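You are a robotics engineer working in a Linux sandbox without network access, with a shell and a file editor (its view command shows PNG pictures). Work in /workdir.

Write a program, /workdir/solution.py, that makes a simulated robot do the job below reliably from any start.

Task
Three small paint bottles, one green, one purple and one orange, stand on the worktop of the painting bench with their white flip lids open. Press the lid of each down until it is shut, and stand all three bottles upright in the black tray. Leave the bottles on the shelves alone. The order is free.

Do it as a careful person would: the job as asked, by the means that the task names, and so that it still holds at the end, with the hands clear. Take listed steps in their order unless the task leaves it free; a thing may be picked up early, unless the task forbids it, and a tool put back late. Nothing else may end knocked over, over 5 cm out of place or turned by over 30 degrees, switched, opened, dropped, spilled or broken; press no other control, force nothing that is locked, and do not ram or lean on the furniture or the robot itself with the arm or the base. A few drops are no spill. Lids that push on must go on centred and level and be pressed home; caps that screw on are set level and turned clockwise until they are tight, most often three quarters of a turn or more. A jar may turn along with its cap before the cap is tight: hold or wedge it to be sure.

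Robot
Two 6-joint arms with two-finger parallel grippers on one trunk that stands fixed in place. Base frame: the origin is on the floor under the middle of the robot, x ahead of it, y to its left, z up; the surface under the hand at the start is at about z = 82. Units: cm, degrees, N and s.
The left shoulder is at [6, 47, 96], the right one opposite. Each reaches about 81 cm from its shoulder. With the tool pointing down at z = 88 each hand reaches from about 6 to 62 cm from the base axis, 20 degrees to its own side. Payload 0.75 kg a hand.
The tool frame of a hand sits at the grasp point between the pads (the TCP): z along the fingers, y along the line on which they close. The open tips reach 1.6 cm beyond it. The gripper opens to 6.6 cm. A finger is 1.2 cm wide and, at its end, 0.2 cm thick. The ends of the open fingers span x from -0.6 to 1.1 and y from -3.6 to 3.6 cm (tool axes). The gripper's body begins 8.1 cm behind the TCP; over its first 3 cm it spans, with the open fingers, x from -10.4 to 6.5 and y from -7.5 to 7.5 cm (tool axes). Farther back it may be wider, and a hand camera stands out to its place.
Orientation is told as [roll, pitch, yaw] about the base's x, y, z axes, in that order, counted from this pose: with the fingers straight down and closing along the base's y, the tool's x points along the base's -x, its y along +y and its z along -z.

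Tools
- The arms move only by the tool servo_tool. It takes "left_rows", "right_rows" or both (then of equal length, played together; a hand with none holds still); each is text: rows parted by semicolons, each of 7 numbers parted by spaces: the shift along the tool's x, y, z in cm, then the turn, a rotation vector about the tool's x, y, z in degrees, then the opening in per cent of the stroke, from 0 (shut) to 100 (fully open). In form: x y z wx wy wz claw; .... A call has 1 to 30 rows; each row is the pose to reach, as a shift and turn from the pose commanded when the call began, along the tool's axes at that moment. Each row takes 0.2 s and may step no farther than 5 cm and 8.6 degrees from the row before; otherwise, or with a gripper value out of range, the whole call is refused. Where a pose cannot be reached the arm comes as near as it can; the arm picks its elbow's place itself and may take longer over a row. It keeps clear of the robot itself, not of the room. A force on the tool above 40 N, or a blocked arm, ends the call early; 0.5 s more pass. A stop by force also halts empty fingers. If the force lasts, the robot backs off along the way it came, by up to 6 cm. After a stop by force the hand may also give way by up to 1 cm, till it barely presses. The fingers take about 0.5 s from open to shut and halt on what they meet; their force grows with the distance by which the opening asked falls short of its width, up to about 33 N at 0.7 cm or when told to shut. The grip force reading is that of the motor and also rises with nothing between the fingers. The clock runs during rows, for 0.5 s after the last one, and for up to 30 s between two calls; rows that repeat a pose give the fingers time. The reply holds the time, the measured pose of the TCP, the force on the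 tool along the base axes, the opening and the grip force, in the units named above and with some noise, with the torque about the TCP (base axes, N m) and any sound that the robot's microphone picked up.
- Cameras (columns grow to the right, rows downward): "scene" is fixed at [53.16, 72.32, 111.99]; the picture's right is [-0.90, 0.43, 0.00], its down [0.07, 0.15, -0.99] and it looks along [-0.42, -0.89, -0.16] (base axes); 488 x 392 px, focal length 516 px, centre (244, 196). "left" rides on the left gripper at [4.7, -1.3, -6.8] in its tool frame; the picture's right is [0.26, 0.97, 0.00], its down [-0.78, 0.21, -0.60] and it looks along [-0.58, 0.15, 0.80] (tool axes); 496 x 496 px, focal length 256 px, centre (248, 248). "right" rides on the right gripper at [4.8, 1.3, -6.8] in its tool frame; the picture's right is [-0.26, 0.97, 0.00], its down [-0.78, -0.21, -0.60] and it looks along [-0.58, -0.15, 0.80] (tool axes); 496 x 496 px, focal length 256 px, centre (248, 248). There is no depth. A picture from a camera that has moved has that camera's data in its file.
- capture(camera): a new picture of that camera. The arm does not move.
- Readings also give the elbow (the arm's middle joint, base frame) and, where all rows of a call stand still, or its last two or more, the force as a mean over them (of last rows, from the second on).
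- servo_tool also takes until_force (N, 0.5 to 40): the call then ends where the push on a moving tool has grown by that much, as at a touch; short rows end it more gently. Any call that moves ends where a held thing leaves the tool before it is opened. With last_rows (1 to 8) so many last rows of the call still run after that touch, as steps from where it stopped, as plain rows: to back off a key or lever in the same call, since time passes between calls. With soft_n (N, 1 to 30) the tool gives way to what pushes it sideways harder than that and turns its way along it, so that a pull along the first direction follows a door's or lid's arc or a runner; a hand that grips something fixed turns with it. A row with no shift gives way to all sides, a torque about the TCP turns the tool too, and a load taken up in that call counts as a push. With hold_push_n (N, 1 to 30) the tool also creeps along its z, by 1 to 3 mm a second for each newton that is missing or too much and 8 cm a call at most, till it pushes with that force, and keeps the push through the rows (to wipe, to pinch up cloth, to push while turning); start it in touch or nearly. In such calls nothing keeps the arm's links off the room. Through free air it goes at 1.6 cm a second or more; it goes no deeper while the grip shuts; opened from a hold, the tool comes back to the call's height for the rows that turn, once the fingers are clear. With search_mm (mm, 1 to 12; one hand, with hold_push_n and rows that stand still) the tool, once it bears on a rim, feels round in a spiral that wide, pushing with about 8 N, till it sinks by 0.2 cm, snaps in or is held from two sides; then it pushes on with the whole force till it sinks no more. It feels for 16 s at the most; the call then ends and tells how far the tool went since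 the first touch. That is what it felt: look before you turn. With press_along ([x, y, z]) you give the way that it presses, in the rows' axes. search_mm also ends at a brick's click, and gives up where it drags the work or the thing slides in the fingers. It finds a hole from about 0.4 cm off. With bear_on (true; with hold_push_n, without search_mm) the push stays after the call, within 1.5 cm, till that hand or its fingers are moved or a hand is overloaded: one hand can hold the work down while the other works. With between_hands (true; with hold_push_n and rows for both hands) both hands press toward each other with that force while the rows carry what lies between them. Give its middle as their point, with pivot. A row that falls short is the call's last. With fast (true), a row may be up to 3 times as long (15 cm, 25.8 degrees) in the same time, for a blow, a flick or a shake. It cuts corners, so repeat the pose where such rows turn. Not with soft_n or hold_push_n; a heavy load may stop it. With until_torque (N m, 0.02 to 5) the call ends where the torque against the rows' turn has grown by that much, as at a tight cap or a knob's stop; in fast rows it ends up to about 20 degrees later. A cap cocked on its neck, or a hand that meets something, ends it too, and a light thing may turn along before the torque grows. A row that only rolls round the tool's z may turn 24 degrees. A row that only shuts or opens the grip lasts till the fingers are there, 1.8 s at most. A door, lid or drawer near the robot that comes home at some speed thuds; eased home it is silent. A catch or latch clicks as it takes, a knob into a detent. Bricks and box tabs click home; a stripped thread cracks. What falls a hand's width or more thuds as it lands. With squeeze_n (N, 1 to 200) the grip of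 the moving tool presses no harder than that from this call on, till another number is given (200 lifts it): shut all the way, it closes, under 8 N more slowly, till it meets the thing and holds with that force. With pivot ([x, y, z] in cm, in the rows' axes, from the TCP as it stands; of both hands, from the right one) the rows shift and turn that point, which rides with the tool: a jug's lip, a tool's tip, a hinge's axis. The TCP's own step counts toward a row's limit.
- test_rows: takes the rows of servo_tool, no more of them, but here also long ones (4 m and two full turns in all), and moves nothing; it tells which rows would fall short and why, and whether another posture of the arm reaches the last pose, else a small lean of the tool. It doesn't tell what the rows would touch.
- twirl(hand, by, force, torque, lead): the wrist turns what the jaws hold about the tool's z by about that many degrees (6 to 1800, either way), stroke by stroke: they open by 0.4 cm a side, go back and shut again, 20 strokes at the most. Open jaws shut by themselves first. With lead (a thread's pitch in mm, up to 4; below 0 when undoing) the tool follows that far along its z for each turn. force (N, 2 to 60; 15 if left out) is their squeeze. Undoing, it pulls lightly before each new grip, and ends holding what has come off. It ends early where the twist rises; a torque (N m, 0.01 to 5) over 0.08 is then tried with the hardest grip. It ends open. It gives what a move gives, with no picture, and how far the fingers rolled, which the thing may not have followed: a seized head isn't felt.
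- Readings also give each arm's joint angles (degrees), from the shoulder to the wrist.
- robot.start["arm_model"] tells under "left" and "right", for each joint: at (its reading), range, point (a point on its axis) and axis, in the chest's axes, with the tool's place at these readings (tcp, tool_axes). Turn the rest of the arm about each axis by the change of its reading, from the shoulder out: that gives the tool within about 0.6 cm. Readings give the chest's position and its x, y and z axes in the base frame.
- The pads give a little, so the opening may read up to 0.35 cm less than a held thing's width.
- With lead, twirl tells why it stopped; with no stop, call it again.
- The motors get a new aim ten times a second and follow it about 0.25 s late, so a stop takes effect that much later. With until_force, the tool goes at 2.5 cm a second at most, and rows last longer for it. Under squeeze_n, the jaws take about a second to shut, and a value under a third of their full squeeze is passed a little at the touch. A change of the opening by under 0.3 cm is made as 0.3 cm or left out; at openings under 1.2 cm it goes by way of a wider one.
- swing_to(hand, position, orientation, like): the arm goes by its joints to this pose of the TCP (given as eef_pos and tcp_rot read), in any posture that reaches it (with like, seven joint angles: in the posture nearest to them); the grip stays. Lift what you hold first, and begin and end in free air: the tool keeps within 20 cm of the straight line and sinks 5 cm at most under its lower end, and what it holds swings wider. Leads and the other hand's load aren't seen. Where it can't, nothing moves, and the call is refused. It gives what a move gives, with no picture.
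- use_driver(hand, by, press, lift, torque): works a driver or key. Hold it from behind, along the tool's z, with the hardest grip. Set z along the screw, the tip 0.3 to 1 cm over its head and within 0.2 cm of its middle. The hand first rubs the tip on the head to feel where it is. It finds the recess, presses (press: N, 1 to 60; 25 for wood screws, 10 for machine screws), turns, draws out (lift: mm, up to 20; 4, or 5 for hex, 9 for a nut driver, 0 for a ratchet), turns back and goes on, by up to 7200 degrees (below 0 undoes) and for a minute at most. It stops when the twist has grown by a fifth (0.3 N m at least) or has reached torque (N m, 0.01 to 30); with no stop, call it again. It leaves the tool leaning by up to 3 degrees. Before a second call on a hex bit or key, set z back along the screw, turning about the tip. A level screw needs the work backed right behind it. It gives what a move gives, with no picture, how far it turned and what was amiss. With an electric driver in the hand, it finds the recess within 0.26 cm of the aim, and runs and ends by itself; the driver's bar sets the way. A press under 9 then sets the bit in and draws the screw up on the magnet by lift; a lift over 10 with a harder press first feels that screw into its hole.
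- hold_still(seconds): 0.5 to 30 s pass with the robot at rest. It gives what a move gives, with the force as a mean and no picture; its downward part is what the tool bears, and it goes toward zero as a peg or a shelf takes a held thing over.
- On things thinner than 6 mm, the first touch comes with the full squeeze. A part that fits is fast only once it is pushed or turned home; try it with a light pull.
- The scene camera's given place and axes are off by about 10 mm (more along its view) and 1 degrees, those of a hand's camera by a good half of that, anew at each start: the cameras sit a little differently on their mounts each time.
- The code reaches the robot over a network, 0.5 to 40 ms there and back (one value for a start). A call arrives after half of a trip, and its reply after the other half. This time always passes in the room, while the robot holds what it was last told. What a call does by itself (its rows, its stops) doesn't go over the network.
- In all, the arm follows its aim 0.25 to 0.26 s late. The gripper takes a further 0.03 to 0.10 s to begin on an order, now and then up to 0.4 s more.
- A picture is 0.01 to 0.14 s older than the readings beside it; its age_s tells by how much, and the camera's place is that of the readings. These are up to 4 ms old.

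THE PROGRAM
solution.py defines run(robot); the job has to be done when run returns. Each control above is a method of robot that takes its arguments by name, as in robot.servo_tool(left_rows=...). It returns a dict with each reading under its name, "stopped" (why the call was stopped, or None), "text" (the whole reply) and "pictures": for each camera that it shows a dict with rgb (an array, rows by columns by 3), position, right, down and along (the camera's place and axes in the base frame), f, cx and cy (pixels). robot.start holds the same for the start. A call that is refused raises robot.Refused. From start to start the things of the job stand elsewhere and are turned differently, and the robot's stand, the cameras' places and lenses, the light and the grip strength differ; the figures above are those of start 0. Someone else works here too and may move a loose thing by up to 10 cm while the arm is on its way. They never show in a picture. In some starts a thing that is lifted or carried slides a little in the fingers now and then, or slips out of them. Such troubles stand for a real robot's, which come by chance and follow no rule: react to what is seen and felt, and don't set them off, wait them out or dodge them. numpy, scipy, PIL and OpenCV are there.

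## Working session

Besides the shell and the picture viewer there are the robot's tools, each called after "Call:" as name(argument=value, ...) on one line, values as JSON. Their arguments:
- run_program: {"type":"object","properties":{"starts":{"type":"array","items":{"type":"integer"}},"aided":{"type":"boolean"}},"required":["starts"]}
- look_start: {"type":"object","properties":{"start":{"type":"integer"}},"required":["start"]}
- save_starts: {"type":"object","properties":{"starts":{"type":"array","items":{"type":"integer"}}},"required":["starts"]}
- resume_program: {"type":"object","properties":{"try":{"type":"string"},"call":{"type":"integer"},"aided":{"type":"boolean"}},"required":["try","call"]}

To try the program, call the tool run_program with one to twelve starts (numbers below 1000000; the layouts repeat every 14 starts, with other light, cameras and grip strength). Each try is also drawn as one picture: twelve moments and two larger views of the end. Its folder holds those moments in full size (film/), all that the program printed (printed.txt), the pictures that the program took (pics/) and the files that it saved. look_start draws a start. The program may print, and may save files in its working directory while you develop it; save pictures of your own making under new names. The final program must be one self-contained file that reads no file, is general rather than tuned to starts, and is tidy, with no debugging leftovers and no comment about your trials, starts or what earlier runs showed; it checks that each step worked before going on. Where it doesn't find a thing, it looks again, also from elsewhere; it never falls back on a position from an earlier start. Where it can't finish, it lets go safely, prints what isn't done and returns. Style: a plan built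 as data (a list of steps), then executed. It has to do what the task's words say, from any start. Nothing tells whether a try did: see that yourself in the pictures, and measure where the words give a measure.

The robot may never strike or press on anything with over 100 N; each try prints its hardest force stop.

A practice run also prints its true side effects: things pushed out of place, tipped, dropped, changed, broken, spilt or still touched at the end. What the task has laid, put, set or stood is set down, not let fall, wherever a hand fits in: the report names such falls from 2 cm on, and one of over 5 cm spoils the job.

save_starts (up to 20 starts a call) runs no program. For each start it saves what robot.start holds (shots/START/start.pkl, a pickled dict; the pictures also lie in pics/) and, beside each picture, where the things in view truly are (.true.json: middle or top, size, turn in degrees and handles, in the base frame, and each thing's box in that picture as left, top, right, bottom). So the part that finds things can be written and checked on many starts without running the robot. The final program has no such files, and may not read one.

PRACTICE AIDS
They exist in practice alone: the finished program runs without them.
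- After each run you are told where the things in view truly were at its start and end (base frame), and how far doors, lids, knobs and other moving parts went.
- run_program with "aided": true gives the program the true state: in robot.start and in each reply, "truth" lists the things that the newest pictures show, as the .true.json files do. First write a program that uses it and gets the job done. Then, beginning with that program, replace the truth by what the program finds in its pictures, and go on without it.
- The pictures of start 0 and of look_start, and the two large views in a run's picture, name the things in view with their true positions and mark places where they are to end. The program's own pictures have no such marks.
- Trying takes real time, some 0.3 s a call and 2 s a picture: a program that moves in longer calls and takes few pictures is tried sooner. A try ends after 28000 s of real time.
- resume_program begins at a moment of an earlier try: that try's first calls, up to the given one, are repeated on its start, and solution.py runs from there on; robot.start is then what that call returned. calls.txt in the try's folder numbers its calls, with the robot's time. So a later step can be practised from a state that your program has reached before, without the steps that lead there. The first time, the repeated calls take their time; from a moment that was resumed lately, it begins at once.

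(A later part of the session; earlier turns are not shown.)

View /workdir/view/a.png

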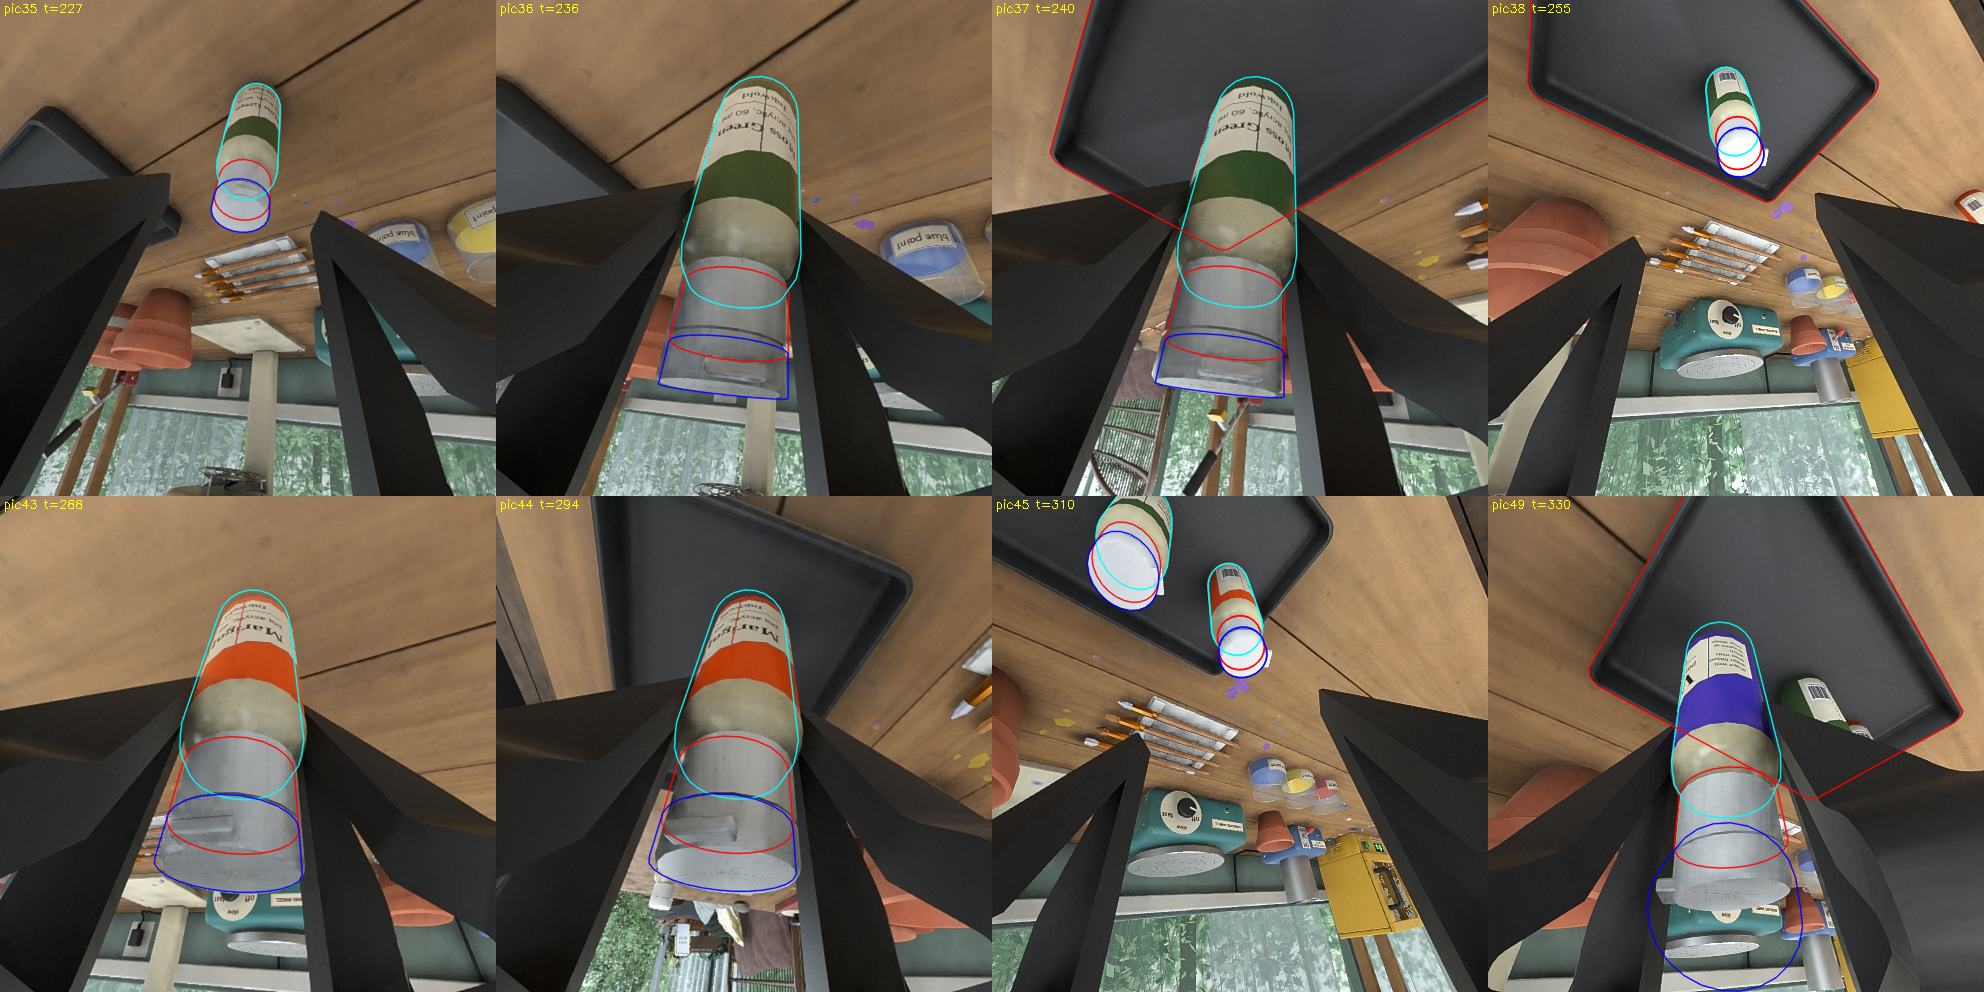

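```bash
cd /workdir; grep -v 'fit_tray.*None\|1.2 -> None' runs/007_start4/log.txt | sed -n '15,34p;69,85p;102,150p' | cut -c1-170; cat runs/007_start4/calls.txt | sed -n '20,26p' | cut -c1-300
```

```text
  34.0 >> fold  <green [43.4  5.8 91.1] h105 lid98 tilt0>
  34.0    plan_fold  <green [43.4  5.8 91.1] h105 lid98 tilt0> -> (left [ 0 40  0] 42.0) 0.2s
  44.0       . l [41.71 12.49 98.66] [-0.8, 40.1, 105.2] w 4.79 f [14.8, -10.8, -0.1]  lid 100.0 btl [43.3, 6.0, 86.5] tilt 0 h 106.0 lid 100.0 btl [36.9, 13.5, 86.5] til
  44.0    best_bottle pic8 1.2 -> <orange [36.8 13.7 91. ] h77 lid100 tilt1 s0.94 m11> 0.2s
  44.0    best_bottle pic8 3.0 -> <green [43.3  6.4 91.1] h106 lid99 tilt1 s0.93 m7> 0.1s
  45.5       . l [41.31 12.9  98.56] [-0.4, 40.1, 106.0] w 4.79 f [15.4, -9.4, 0.2]  lid 100.0 lid 100.0 btl [36.9, 13.5, 86.5] tilt 0 h 76.0 
  45.5    best_bottle pic9 1.2 -> <orange [36.8 13.8 91. ] h76 lid100 tilt0 s0.94 m11> 0.1s
  45.5    best_bottle pic9 3.0 -> <green [43.3  6.4 91. ] h106 lid99 tilt1 s0.94 m8> 0.0s
  47.7       . l [42.1  10.17 94.82] [-0.3, 40.4, 106.2] w 4.79 f [-11.6, 9.4, 1.4]  lid 100.0 btl [43.3, 6.0, 86.5] tilt 0 h 106.0 btl [36.9, 13.5, 86.5] tilt 0 h 76.0 
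  48.7       . l [42.22 10.1  94.63] [0.2, 40.1, 106.4] w 4.79 f [-12.4, 7.0, -0.3]  lid 100.0 btl [43.3, 6.0, 86.5] tilt 0 h 106.0 btl [36.9, 13.5, 86.5] tilt 0 h 76.0 
  48.7    best_bottle pic10 1.5 -> <green [43.3  6.3 90.8] h106 lid98 tilt0 s0.95 m8> 0.1s
  50.2       . l [42.58  8.64 92.82] [0.3, 40.2, 106.4] w 4.79 f [-11.1, 10.3, 0.4]  lid 100.0 btl [43.3, 6.0, 86.5] tilt 0 h 106.0 
  52.6       . l [42.63  8.51 92.9 ] [0.0, 40.2, 106.5] w 2.45 f [-9.5, 7.6, -0.1]  lid 100.1 btl [43.3, 6.0, 86.6] tilt 0 h 106.0 
  56.0       . l [43.21  6.8  93.32] [-0.1, -1.4, 106.3] w 2.45 f [-18.2, 22.4, -1.6]  lid 59.1 btl [43.5, 5.6, 86.6] tilt 1 h 106.0 
  58.8       . l [43.2   6.81 93.33] [0.0, -1.5, 106.3] w 4.74 f [-2.4, 3.1, -1.7]  lid 59.0 btl [43.5, 5.7, 86.5] tilt 0 h 106.0 
  60.5       . l [43.3   6.49 98.4 ] [0.2, -1.4, 106.2] w 4.74 f [-21.6, 24.4, -9.0]  lid 59.0 btl [43.5, 5.7, 86.5] tilt 0 h 106.0 
  60.5 >> inspect  green
  66.9    best_bottle pic11 1.2 -> <green [43.6  5.5 91. ] h98 lid46 tilt3 s0.88 m7> 0.2s
  66.9    best_bottle pic11 3.0 -> <green [43.7  5.4 91. ] h102 lid52 tilt3 s0.90 m8> 0.9s
  66.9 >> press  <green [43.7  5.4 91. ] h102 lid52 tilt0>
 107.9 >> fold  <orange [37.1 13.2 91. ] h75 lid102 tilt0>
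 107.9    plan_fold  <orange [37.1 13.2 91. ] h75 lid102 tilt0> -> (left [ 0 30  0] 59.8) 0.1s
 114.6       . l [37.74 18.03 98.38] [-13.0, 18.7, 42.1] w 4.79 f [-1.8, -0.7, 3.1]  lid 100.0 btl [36.9, 13.5, 86.5] tilt 0 h 76.0 
 117.0       . l [38.54 18.75 98.32] [0.8, 29.3, 74.9] w 4.79 f [-15.0, 6.0, -4.0]  lid 100.0 btl [36.9, 13.5, 86.5] tilt 0 h 76.0 
 117.0    best_bottle pic17 3.0 -> <orange [37.  13.8 91.2] h77 lid99 tilt0 s0.94 m9> 0.1s
 119.2       . l [37.91 17.07 95.02] [-0.5, 30.0, 76.5] w 4.79 f [3.4, -0.7, 6.1]  lid 100.0 btl [36.9, 13.5, 86.5] tilt 0 h 76.0 
 119.2    best_bottle pic18 1.5 -> <orange [37.1 13.8 91.1] h77 lid98 tilt0 s0.95 m11> 0.1s
 120.7       . l [37.64 16.11 93.26] [-0.5, 29.7, 76.4] w 4.79 f [2.9, -0.4, 7.3]  lid 100.0 btl [36.9, 13.5, 86.5] tilt 0 h 76.0 
 123.3       . l [37.53 15.99 93.14] [-0.1, 30.1, 76.7] w 2.45 f [-0.9, 0.6, 4.7]  lid 100.5 btl [36.9, 13.4, 86.6] tilt 0 h 76.0 
 127.7       . l [37.14 13.63 93.22] [-0.3, -29.3, 76.8] w 2.45 f [-11.9, 18.6, 3.8]  lid 40.7 btl [37.1, 13.2, 86.6] tilt 0 h 77.0 
 130.0       . l [37.13 13.63 93.21] [-0.3, -29.4, 76.8] w 4.74 f [4.2, -5.3, 1.1]  lid 40.5 btl [37.0, 13.1, 86.5] tilt 0 h 77.0 
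 131.8       . l [36.6  11.12 97.51] [0.1, -29.1, 76.2] w 4.74 f [-13.4, 22.6, -6.0]  lid 40.5 btl [37.0, 13.1, 86.5] tilt 0 h 77.0 
 131.8 >> inspect  orange
 136.8    best_bottle pic19 1.2 -> <green [43.7  5.5 90.9] h136 lid45 tilt6 s0.67 m6> 0.2s
 136.8    best_bottle pic19 1.2 -> <orange [37.2 12.8 91.1] h87 lid43 tilt1 s0.83 m8> 0.2s
 136.8    best_bottle pic19 3.0 -> <orange [37.2 12.9 91.1] h74 lid39 tilt1 s0.83 m8> 0.9s
 136.8 >> press  <orange [37.2 12.9 91.1] h74 lid39 tilt0>
 159.9 >> fold  <purple [ 50.2 -39.7  91.1] h-86 lid103 tilt0>
 159.9    plan_fold  <purple [ 50.2 -39.7  91.1] h-86 lid103 tilt0> -> (right [ 0 30  0] 60.9) 0.1s
 166.4       . r [ 50.24 -45.12  98.5 ] [2.3, 28.0, -81.5] w 4.79 f [-18.7, 3.2, -4.7]  lid 100.0 btl [49.9, -40.0, 86.5] tilt 0 h -83.0 
 167.6       . r [ 50.53 -45.49  98.54] [-0.6, 29.8, -86.3] w 4.79 f [-11.4, 2.7, -2.2]  lid 100.0 btl [49.9, -40.0, 86.5] tilt 0 h -83.0 
 167.6    best_bottle pic23 3.0 -> <purple [ 50.3 -40.2  91.5] h-88 lid100 tilt4 s0.94 m10> 0.1s
 169.5       . r [ 50.35 -43.57  95.39] [0.3, 29.6, -88.1] w 4.79 f [18.1, -4.3, 0.5]  lid 100.0 btl [49.9, -40.0, 86.5] tilt 0 h -83.0 
 169.5    best_bottle pic24 1.5 -> <purple [ 50.2 -40.4  91.4] h-88 lid103 tilt1 s0.95 m11> 0.1s
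 171.0       . r [ 50.3  -42.79  93.61] [0.4, 29.8, -88.1] w 4.79 f [4.7, -1.7, 5.5]  lid 100.0 btl [49.9, -40.0, 86.5] tilt 0 h -83.0 
 172.0       . r [ 50.16 -42.94  93.48] [-0.2, 30.0, -88.4] w 4.79 f [-16.6, 3.8, -1.6]  lid 100.0 btl [49.9, -40.0, 86.5] tilt 0 h -83.0 
 174.3       . r [ 50.19 -42.92  93.5 ] [-0.4, 30.3, -88.5] w 2.45 f [-15.5, 2.9, -0.2]  lid 100.4 btl [49.7, -40.1, 86.6] tilt 1 h -84.0 
 178.7       . r [ 49.96 -40.35  93.33] [-0.5, -30.0, -87.9] w 2.45 f [-17.4, -8.0, -1.3]  lid 54.2 btl [50.3, -41.0, 86.8] tilt 14 h -83.0 
 180.2       . r [ 50.01 -40.33  93.29] [-0.5, -30.1, -87.9] w 4.74 f [-15.9, -7.3, -2.3]  lid 54.1 btl [50.4, -42.1, 86.5] tilt 0 h -83.0 
 182.0       . r [ 49.81 -37.8   97.73] [-0.6, -29.8, -87.4] w 4.74 f [-3.3, -3.4, -8.8]  lid 54.1 btl [50.4, -42.1, 86.5] tilt 0 h -83.0 
 182.0 >> inspect  purple
 186.6    best_bottle pic25 1.2 -> <purple [ 50.5 -41.6  91.4] h-92 lid46 tilt5 s0.84 m10> 0.2s
 186.6    best_bottle pic25 3.0 -> <purple [ 50.5 -41.5  91.3] h-85 lid54 tilt5 s0.93 m12> 0.8s
 186.6 >> press  <purple [ 50.5 -41.5  91.3] h-85 lid54 tilt0>
 186.6    plan_press  <purple [ 50.5 -41.5  91.3] h-85 lid54 tilt0> -> (right R(yaw7 lean0)) 0.0s
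 189.9    best_bottle pic26 3.0 -> <purple [ 50.7 -41.6  91.2] h-87 lid55 tilt4 s0.94 m10> 0.1s
 191.8       . r [ 50.89 -42.56  97.65] [0.2, -0.2, 6.9] w 2.57 f [3.0, 1.4, 5.5]  lid 54.1 btl [50.4, -42.1, 86.5] tilt 0 h -83.0 
 193.2       . r [ 50.85 -42.63  95.84] [-0.1, 0.0, 7.3] w 0.0 f [4.4, 1.5, 7.4]  lid 54.1 btl [50.4, -42.1, 86.5] tilt 0 h -83.0 
 194.2       . r [ 50.77 -42.58  95.58] [0.1, 0.0, 7.1] w 0.0 f [11.0, 0.6, 3.6]  lid 54.1 btl [50.4, -42.1, 86.5] tilt 0 h -83.0 
 197.7       . r [ 50.67 -40.88  93.54] [0.1, -0.3, 7.1] w 0.0 f [6.7, 0.6, 9.7]  lid -0.0 btl [50.5, -42.1, 86.5] tilt 0 h -83.0 heard: click 
 199.3       . r [ 50.49 -40.91  95.53] [-0.1, 0.9, 7.1] w 0.0 f [1.9, -0.1, -8.1]  lid -0.0 btl [50.4, -42.1, 86.5] tilt 0 h -83.0 
 199.3 >> inspect  purple
 201.2    best_bottle pic27 1.2 -> <purple [ 50.6 -41.6  91.4] h2 lid-0 tilt5 s0.76 m7> 0.2s
 201.2    best_bottle pic27 3.0 -> <purple [ 51.1 -41.2  90.9] h-161 lid60 tilt3 s0.85 m6> 0.8s
 201.2 >> fold  <purple [ 51.1 -41.2  90.9] h-161 lid60 tilt0>
 201.2    plan_fold  <purple [ 51.1 -41.2  90.9] h-161 lid60 tilt0> -> (right [180  10   0] 17.8) 0.1s
 204.4    best_bottle pic28 3.0 -> <purple [ 50.7 -41.6  91.5] h-179 lid57 tilt4 s0.60 m4> 0.1s
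 206.3       . r [ 49.35 -41.57  95.62] [-0.1, -9.9, 1.6] w 4.78 f [4.8, 0.2, 5.7]  lid -0.0 btl [50.4, -42.1, 86.5] tilt 0 h -83.0 
 207.3       . r [ 49.27 -41.66  95.9 ] [-0.1, -10.3, 1.3] w 4.78 f [9.7, 1.9, -3.7]  lid -0.0 btl [50.4, -42.1, 86.5] tilt 0 h -83.0 
 208.2       . r [ 49.23 -41.7   95.71] [-0.1, -9.9, 1.3] w 4.78 f [-12.0, -1.0, -2.6]  lid -0.0 btl [50.4, -42.1, 86.5] tilt 0 h -83.0 
 208.2    best_bottle pic29 1.5 -> <purple [ 50.6 -42.   91.2] h166 lid56 tilt4 s0.61 m4> 0.1s
 209.7       . r [ 49.52 -41.74  93.48] [0.1, -10.1, -14.3] w 4.78 f [4.4, -1.4, 6.5]  lid -0.0 btl [50.4, -42.1, 86.5] tilt 0 h -83.0 
 212.7       . r [ 49.44 -41.66  93.37] [-0.2, -10.1, -14.4] w 0.0 f [1.7, 0.1, 5.0]  lid -0.0 btl [51.3, -42.5, 86.5] tilt 0 h -115.0 
 214.4       . r [ 49.42 -41.66  93.33] [-0.2, -10.0, -14.4] w 4.81 f [-1.1, -1.5, 3.0]  lid -0.0 btl [51.3, -42.5, 86.5] tilt 0 h -115.0 
 216.2       . r [ 48.46 -41.34  98.49] [-0.3, -10.2, -14.4] w 4.81 f [-1.5, -0.3, -9.8]  lid -0.0 btl [51.3, -42.5, 86.5] tilt 0 h -115.0 
 216.2 >> inspect  purple
 218.3    best_bottle pic30 3.0 -> None 0.8s
 218.3 >> search  (purple)
 221.8    best_bottle pic31 1.2 -> <purple [ 51.5 -41.3  91. ] h-160 lid45 tilt4 s0.76 m8> 0.2s
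 224.8    best_bottle pic32 1.2 -> <purple [ 51.4 -41.8  91.5] h-2 lid0 tilt5 s0.74 m6> 0.2s
 224.8    best_bottle pic32 3.0 -> <purple [ 51.4 -41.8  91.6] h-2 lid-0 tilt5 s0.73 m5> 0.7s
 224.8 >> stand_in_tray  green
 224.8 >> inspect  green
 232.7    best_bottle pic33 1.2 -> <green [43.6  5.5 91.1] h-4 lid-0 tilt2 s0.72 m4> 0.2s
 232.7    best_bottle pic33 3.0 -> <green [43.7  5.4 90.8] h142 lid26 tilt2 s0.73 m5> 0.7s
 232.7 >> carry  <green [43.7  5.4 90.8] h142 lid26 tilt0>
20 34.0 s capture
21 40.4 s servo_tool
22 44.0 s servo_tool
23 44.0 s capture
24 45.5 s servo_tool
25 45.6 s capture
26 47.7 s servo_tool
```

```bash
cd /workdir/dev; ls -la; cat mk.sh; wc -l core.py vision.py models.py task.py dbg.py; cat core.py
```

```text
total 220
drwxr-xr-x 2 agent agent  4096 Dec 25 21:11 .
drwxr-xr-x 8 agent agent  4096 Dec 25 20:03 ..
-rw-r--r-- 1 agent agent  9626 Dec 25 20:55 core.py
-rw-r--r-- 1 agent agent  1292 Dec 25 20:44 data.py
-rw-r--r-- 1 agent agent  3649 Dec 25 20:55 dbg.py
-rw-r--r-- 1 agent agent  1071 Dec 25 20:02 e1.py
-rw-r--r-- 1 agent agent   919 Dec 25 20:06 e2.py
-rw-r--r-- 1 agent agent   851 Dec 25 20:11 e3.py
-rw-r--r-- 1 agent agent  2171 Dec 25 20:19 e4.py
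-rw-r--r-- 1 agent agent  2603 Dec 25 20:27 e5.py
-rw-r--r-- 1 agent agent  2279 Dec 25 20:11 explib.py
-rw-r--r-- 1 agent agent  1124 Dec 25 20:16 kin.py
-rw-r--r-- 1 agent agent 56148 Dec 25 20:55 lib.py
-rwxr-xr-x 1 agent agent   260 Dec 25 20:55 mk.sh
-rw-r--r-- 1 agent agent 10943 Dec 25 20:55 models.py
-rw-r--r-- 1 agent agent   980 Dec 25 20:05 mosaic.py
-rw-r--r-- 1 agent agent  1024 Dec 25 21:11 show.py
-rw-r--r-- 1 agent agent   339 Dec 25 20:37 t1.py
-rw-r--r-- 1 agent agent  1019 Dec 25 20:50 t10.py
-rw-r--r-- 1 agent agent  1175 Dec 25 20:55 t11.py
-rw-r--r-- 1 agent agent   641 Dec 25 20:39 t2.py
-rw-r--r-- 1 agent agent   592 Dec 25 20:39 t3.py
-rw-r--r-- 1 agent agent  1582 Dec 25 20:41 t4.py
-rw-r--r-- 1 agent agent  1636 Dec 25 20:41 t5.py
-rw-r--r-- 1 agent agent  1271 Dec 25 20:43 t6.py
-rw-r--r-- 1 agent agent  1322 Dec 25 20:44 t7.py
-rw-r--r-- 1 agent agent  1190 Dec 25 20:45 t8.py
-rw-r--r-- 1 agent agent  1541 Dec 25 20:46 t9.py
-rw-r--r-- 1 agent agent 26797 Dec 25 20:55 task.py
-rw-r--r-- 1 agent agent  8782 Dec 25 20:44 vision.py
#!/bin/bash
# lib.py for offline work; solution.py with (default) or without (arg: final) logging
cd /workdir/dev; cat core.py vision.py models.py task.py > lib.py
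if [ "$1" = final ]; then cp lib.py ../solution.py; else cat lib.py dbg.py > ../solution.py; fi
  223 core.py
  157 vision.py
  209 models.py
  532 task.py
   63 dbg.py
 1184 total
import math

import cv2
import numpy as np
from scipy.optimize import least_squares
from scipy.spatial.transform import Rotation

UP = np.array([0.0, 0.0, 1.0])
TOOL_DOWN = np.diag([-1.0, 1.0, -1.0])
FULL_OPENING = 6.6
TIP = 1.6                       # the fingertips lie this far beyond the TCP


class Trouble(Exception):
    """A step could not be carried out."""


def unit(v):
    return v / np.linalg.norm(v)


def turn(vector):
    """Matrix of a rotation vector given in degrees."""
    return cv2.Rodrigues(np.radians(np.asarray(vector, float)))[0]


def turn_of(matrix):
    return Rotation.from_matrix(matrix).as_rotvec(degrees=True)


def heading(angle):
    return np.array([math.cos(math.radians(angle)), math.sin(math.radians(angle)), 0.0])


def angle_of(v):
    return math.degrees(math.atan2(v[1], v[0]))


def wrap(angle):
    return (angle + 180.0) % 360.0 - 180.0


def tool_axes(yaw, pitch=0.0, roll=0.0):
    return turn([0, 0, yaw]) @ turn([0, pitch, 0]) @ turn([roll, 0, 0]) @ TOOL_DOWN


def angle_about(axis, a, b):
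    """The angle about an axis that takes a to b."""
    return math.degrees(math.atan2(np.linalg.det([axis, a, b]), a @ b - (a @ axis) * (b @ axis)))


# ---------------------------------------------------------------- the arms

class Kinematics:
    """Forward and closed-form inverse kinematics from the robot's own arm model."""

    JOINTS = [0, 1, 3, 4, 5, 6]

    def __init__(self, model, chest):
        self.home = np.array(model["at"])[self.JOINTS]
        self.limits = np.array(model["range"])[self.JOINTS]
        self.points = np.array(model["point"])[self.JOINTS] + chest
        self.axes = np.array([unit(np.array(model["axis"][j])) for j in self.JOINTS])
        self.tcp = np.array(model["tcp"]) + chest
        self.tool = Rotation.from_matrix(np.array(model["tool_axes"]).T).as_matrix()
        self.shoulder, elbow, wrist = self.points[[1, 2, 4]]
        self.upper, self.fore = np.linalg.norm(elbow - self.shoulder), np.linalg.norm(wrist - elbow)
        self.hand = self.tool.T @ (self.tcp - wrist)
        self.home_triangle = self.triangle(wrist)

    def triangle(self, wrist):
        """Bearing, elevation of the upper arm and angle at the elbow that put the wrist there."""
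        v = wrist - self.shoulder
        a, b, d = self.upper, self.fore, np.linalg.norm(v)
        if not abs(a - b) + 1 < d < a + b:
            return None
        rise = math.asin(v[2] / d) + math.acos((a * a + d * d - b * b) / (2 * a * d))
        return np.degrees([math.atan2(v[1], v[0]), rise, math.acos((a * a + b * b - d * d) / (2 * a * b))])

    def chain(self, q):
        rot, shift, axes, points = np.eye(3), np.zeros(3), [], []
        for axis, point, angle in zip(self.axes, self.points, q - self.home):
            axes.append(rot @ axis)
            points.append(rot @ point + shift)
            step = turn(axis * angle)
            shift = shift + rot @ (point - step @ point)
            rot = rot @ step
        return rot @ self.tcp + shift, rot @ self.tool, np.array(axes), np.array(points)

    def pose(self, q):
        return self.chain(q)[:2]

    def jacobian(self, q):
        p, _, axes, points = self.chain(q)
        return np.vstack([np.cross(axes, p - points).T, axes.T])

    def solve(self, p, rot, near=None):
        """Joint angles (elbow up) for a pose, or None; the last joint keeps to the turn of 'near'."""
        triangle = self.triangle(p - rot @ self.hand)
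        if triangle is None:
            return None
        axes, change = self.axes, np.zeros(6)
        change[:3] = wrap(triangle - self.home_triangle) * [axes[0][2], -1, -1]
        rest = (turn(axes[0] * change[0]) @ turn(axes[1] * (change[1] + change[2]))).T @ rot @ self.tool.T
        last = rest @ axes[5]
        bend = math.degrees(math.acos(np.clip(axes[3] @ last, -1, 1)) - math.acos(axes[3] @ axes[5]))
        change[4] = bend * np.sign(angle_about(axes[4], axes[3], axes[5]))
        bent = turn(axes[4] * change[4])
        change[3] = angle_about(axes[3], bent @ axes[5], last)
        change[5] = angle_about(axes[5], axes[4], (turn(axes[3] * change[3]) @ bent).T @ rest @ axes[4])
        q = self.home + change
        middle = 0.0 if near is None else near[5]
        q[5] = middle + wrap(q[5] - middle)
        return q

    def margin(self, q):
        """Degrees left to the nearest joint limit or singular posture."""
        if q is None:
            return -1.0
        return min((q - self.limits[:, 0]).min(), (self.limits[:, 1] - q).min(), q[4] - 8.0, q[2] - 14.0)


class Arm:
    """One arm. Each joint trails its command by a friction lag, which is led in every row."""

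    def __init__(self, robot, side):
        self.robot, self.side, self.clicks = robot, side, 0
        self.kin = Kinematics(robot.start["arm_model"][side], np.array(robot.start["chest position"]))
        self.read(robot.start)
        self.opening = FULL_OPENING
        self.forget_command()

    def read(self, reply):
        self.reply = reply
        self.clicks += "click" in reply.get("text", "")
        self.p = np.array(reply[self.side + "_eef_pos"])
        roll, pitch, yaw = reply[self.side + "_tcp_rot"]
        self.rot = tool_axes(yaw, pitch, roll)
        self.width = reply[self.side + "_gripper_width"]
        angles = np.array(reply[self.side + "_joint angles"])[Kinematics.JOINTS]
        exact = self.kin.solve(self.p, self.rot, angles)
        self.q = angles if exact is None else exact

    def lag_range(self, q):
        """Each joint's lag (reading minus command) when it turns forwards and when it turns back."""
        lever = -self.kin.jacobian(q)[2, 1]
        return (np.array([-0.2, -1.55 + 0.031 * lever, -0.68, -0.15, 0.3, -0.2]),
                np.array([0.2, max(-1.15 + 0.075 * lever, 0.4), 0.15, 0.15, 0.87, 0.2]))

    def forget_command(self):
        self.command = self.q - np.mean(self.lag_range(self.q), axis=0)

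    def follow(self, poses, opening=None, rest=1, free=True, extra=None, **options):
        """Play a list of poses, then rest for some rows. Returns why it stopped early, or None."""
        if opening is not None:
            self.opening = opening
        q, lag, commands = self.q, self.q - self.command, []
        sure = np.zeros(6)
        for k, (p, rot) in enumerate(poses):
            new = self.kin.solve(p, rot, q)
            if self.kin.margin(new) < 0:
                raise Trouble("a pose is out of the %s arm's reach" % self.side)
            low, high = self.lag_range(new)
            step = new - q
            lag = np.clip(lag - 10 * step, np.minimum(low, np.where(step > 0, low, lag)),
                          np.maximum(high, np.where(step < 0, high, lag)))
            sure = np.where(sure * step >= 0, sure + step, step)
            q = new
            commands.append(q - lag + (0 if extra is None else extra[k]))
        stopped = self.send(commands + [commands[-1]] * rest, **options)
        if free and not stopped:
            self.command = self.command + 0.7 * (np.abs(sure) > 0.4) * (self.q - q)
        return stopped

    def send(self, commands, **options):
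        rows, last = [], self.command
        for command in commands:
            (a, a_rot), (b, b_rot) = self.kin.pose(last), self.kin.pose(command)
            parts = max(1, math.ceil(max(np.linalg.norm(b - a) / 4.5, np.linalg.norm(turn_of(a_rot.T @ b_rot)) / 8.0)))
            rows += [last + (command - last) * (k + 1) / parts for k in range(parts)]
            last = command
        claw = 100 * self.opening / FULL_OPENING
        for first in range(0, len(rows), 22):
            p0, rot0 = self.kin.pose(self.command)
            text = []
            for row in rows[first:first + 22]:
                p, rot = self.kin.pose(row)
                text.append(" ".join("%.3f" % v for v in [*rot0.T @ (p - p0), *turn_of(rot0.T @ rot), claw]))
            self.read(self.robot.servo_tool(**{self.side + "_rows": "; ".join(text)}, **options))
            self.command = row
            if self.reply["stopped"]:
                self.forget_command()
                return self.reply["stopped"]
        return None

    def line(self, p, rot, step=2.5):
        """Poses along a straight line; the orientation goes the way that the joints allow."""
        end = self.kin.solve(p, rot)
        if self.kin.margin(end) < 0:
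            raise Trouble("a pose is out of the %s arm's reach" % self.side)
        swing = np.linalg.norm(turn_of(self.rot.T @ rot))
        wide = swing > 60 or abs(end[5] - self.q[5]) > 120
        count = max(1, math.ceil(max(np.linalg.norm(p - self.p) / step, swing / 7.0, wide * abs(end[5] - self.q[5]) / 7.0)))
        poses = []
        for share in np.arange(1, count + 1) / count:
            between = (self.kin.pose(self.q + share * (end - self.q))[1] if wide
                       else self.rot @ turn(share * turn_of(self.rot.T @ rot)))
            poses.append((self.p + share * (p - self.p), between))
        return poses

    def move(self, p, rot=None, step=2.5, within=None, **options):
        """Go straight to a pose; with 'within' (cm), correct until the readings are that near."""
        rot = self.rot if rot is None else rot
        stopped = self.follow(self.line(p, rot, step), **options)
        for _ in range(3):
            if stopped or within is None or np.linalg.norm(self.p - p) < within:
                break
            stopped = self.follow([(p, rot)], **options)
        return stopped

    def grip(self, opening, rest=4, **options):
        self.opening = opening
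        self.send([self.command] * rest, **options)
```

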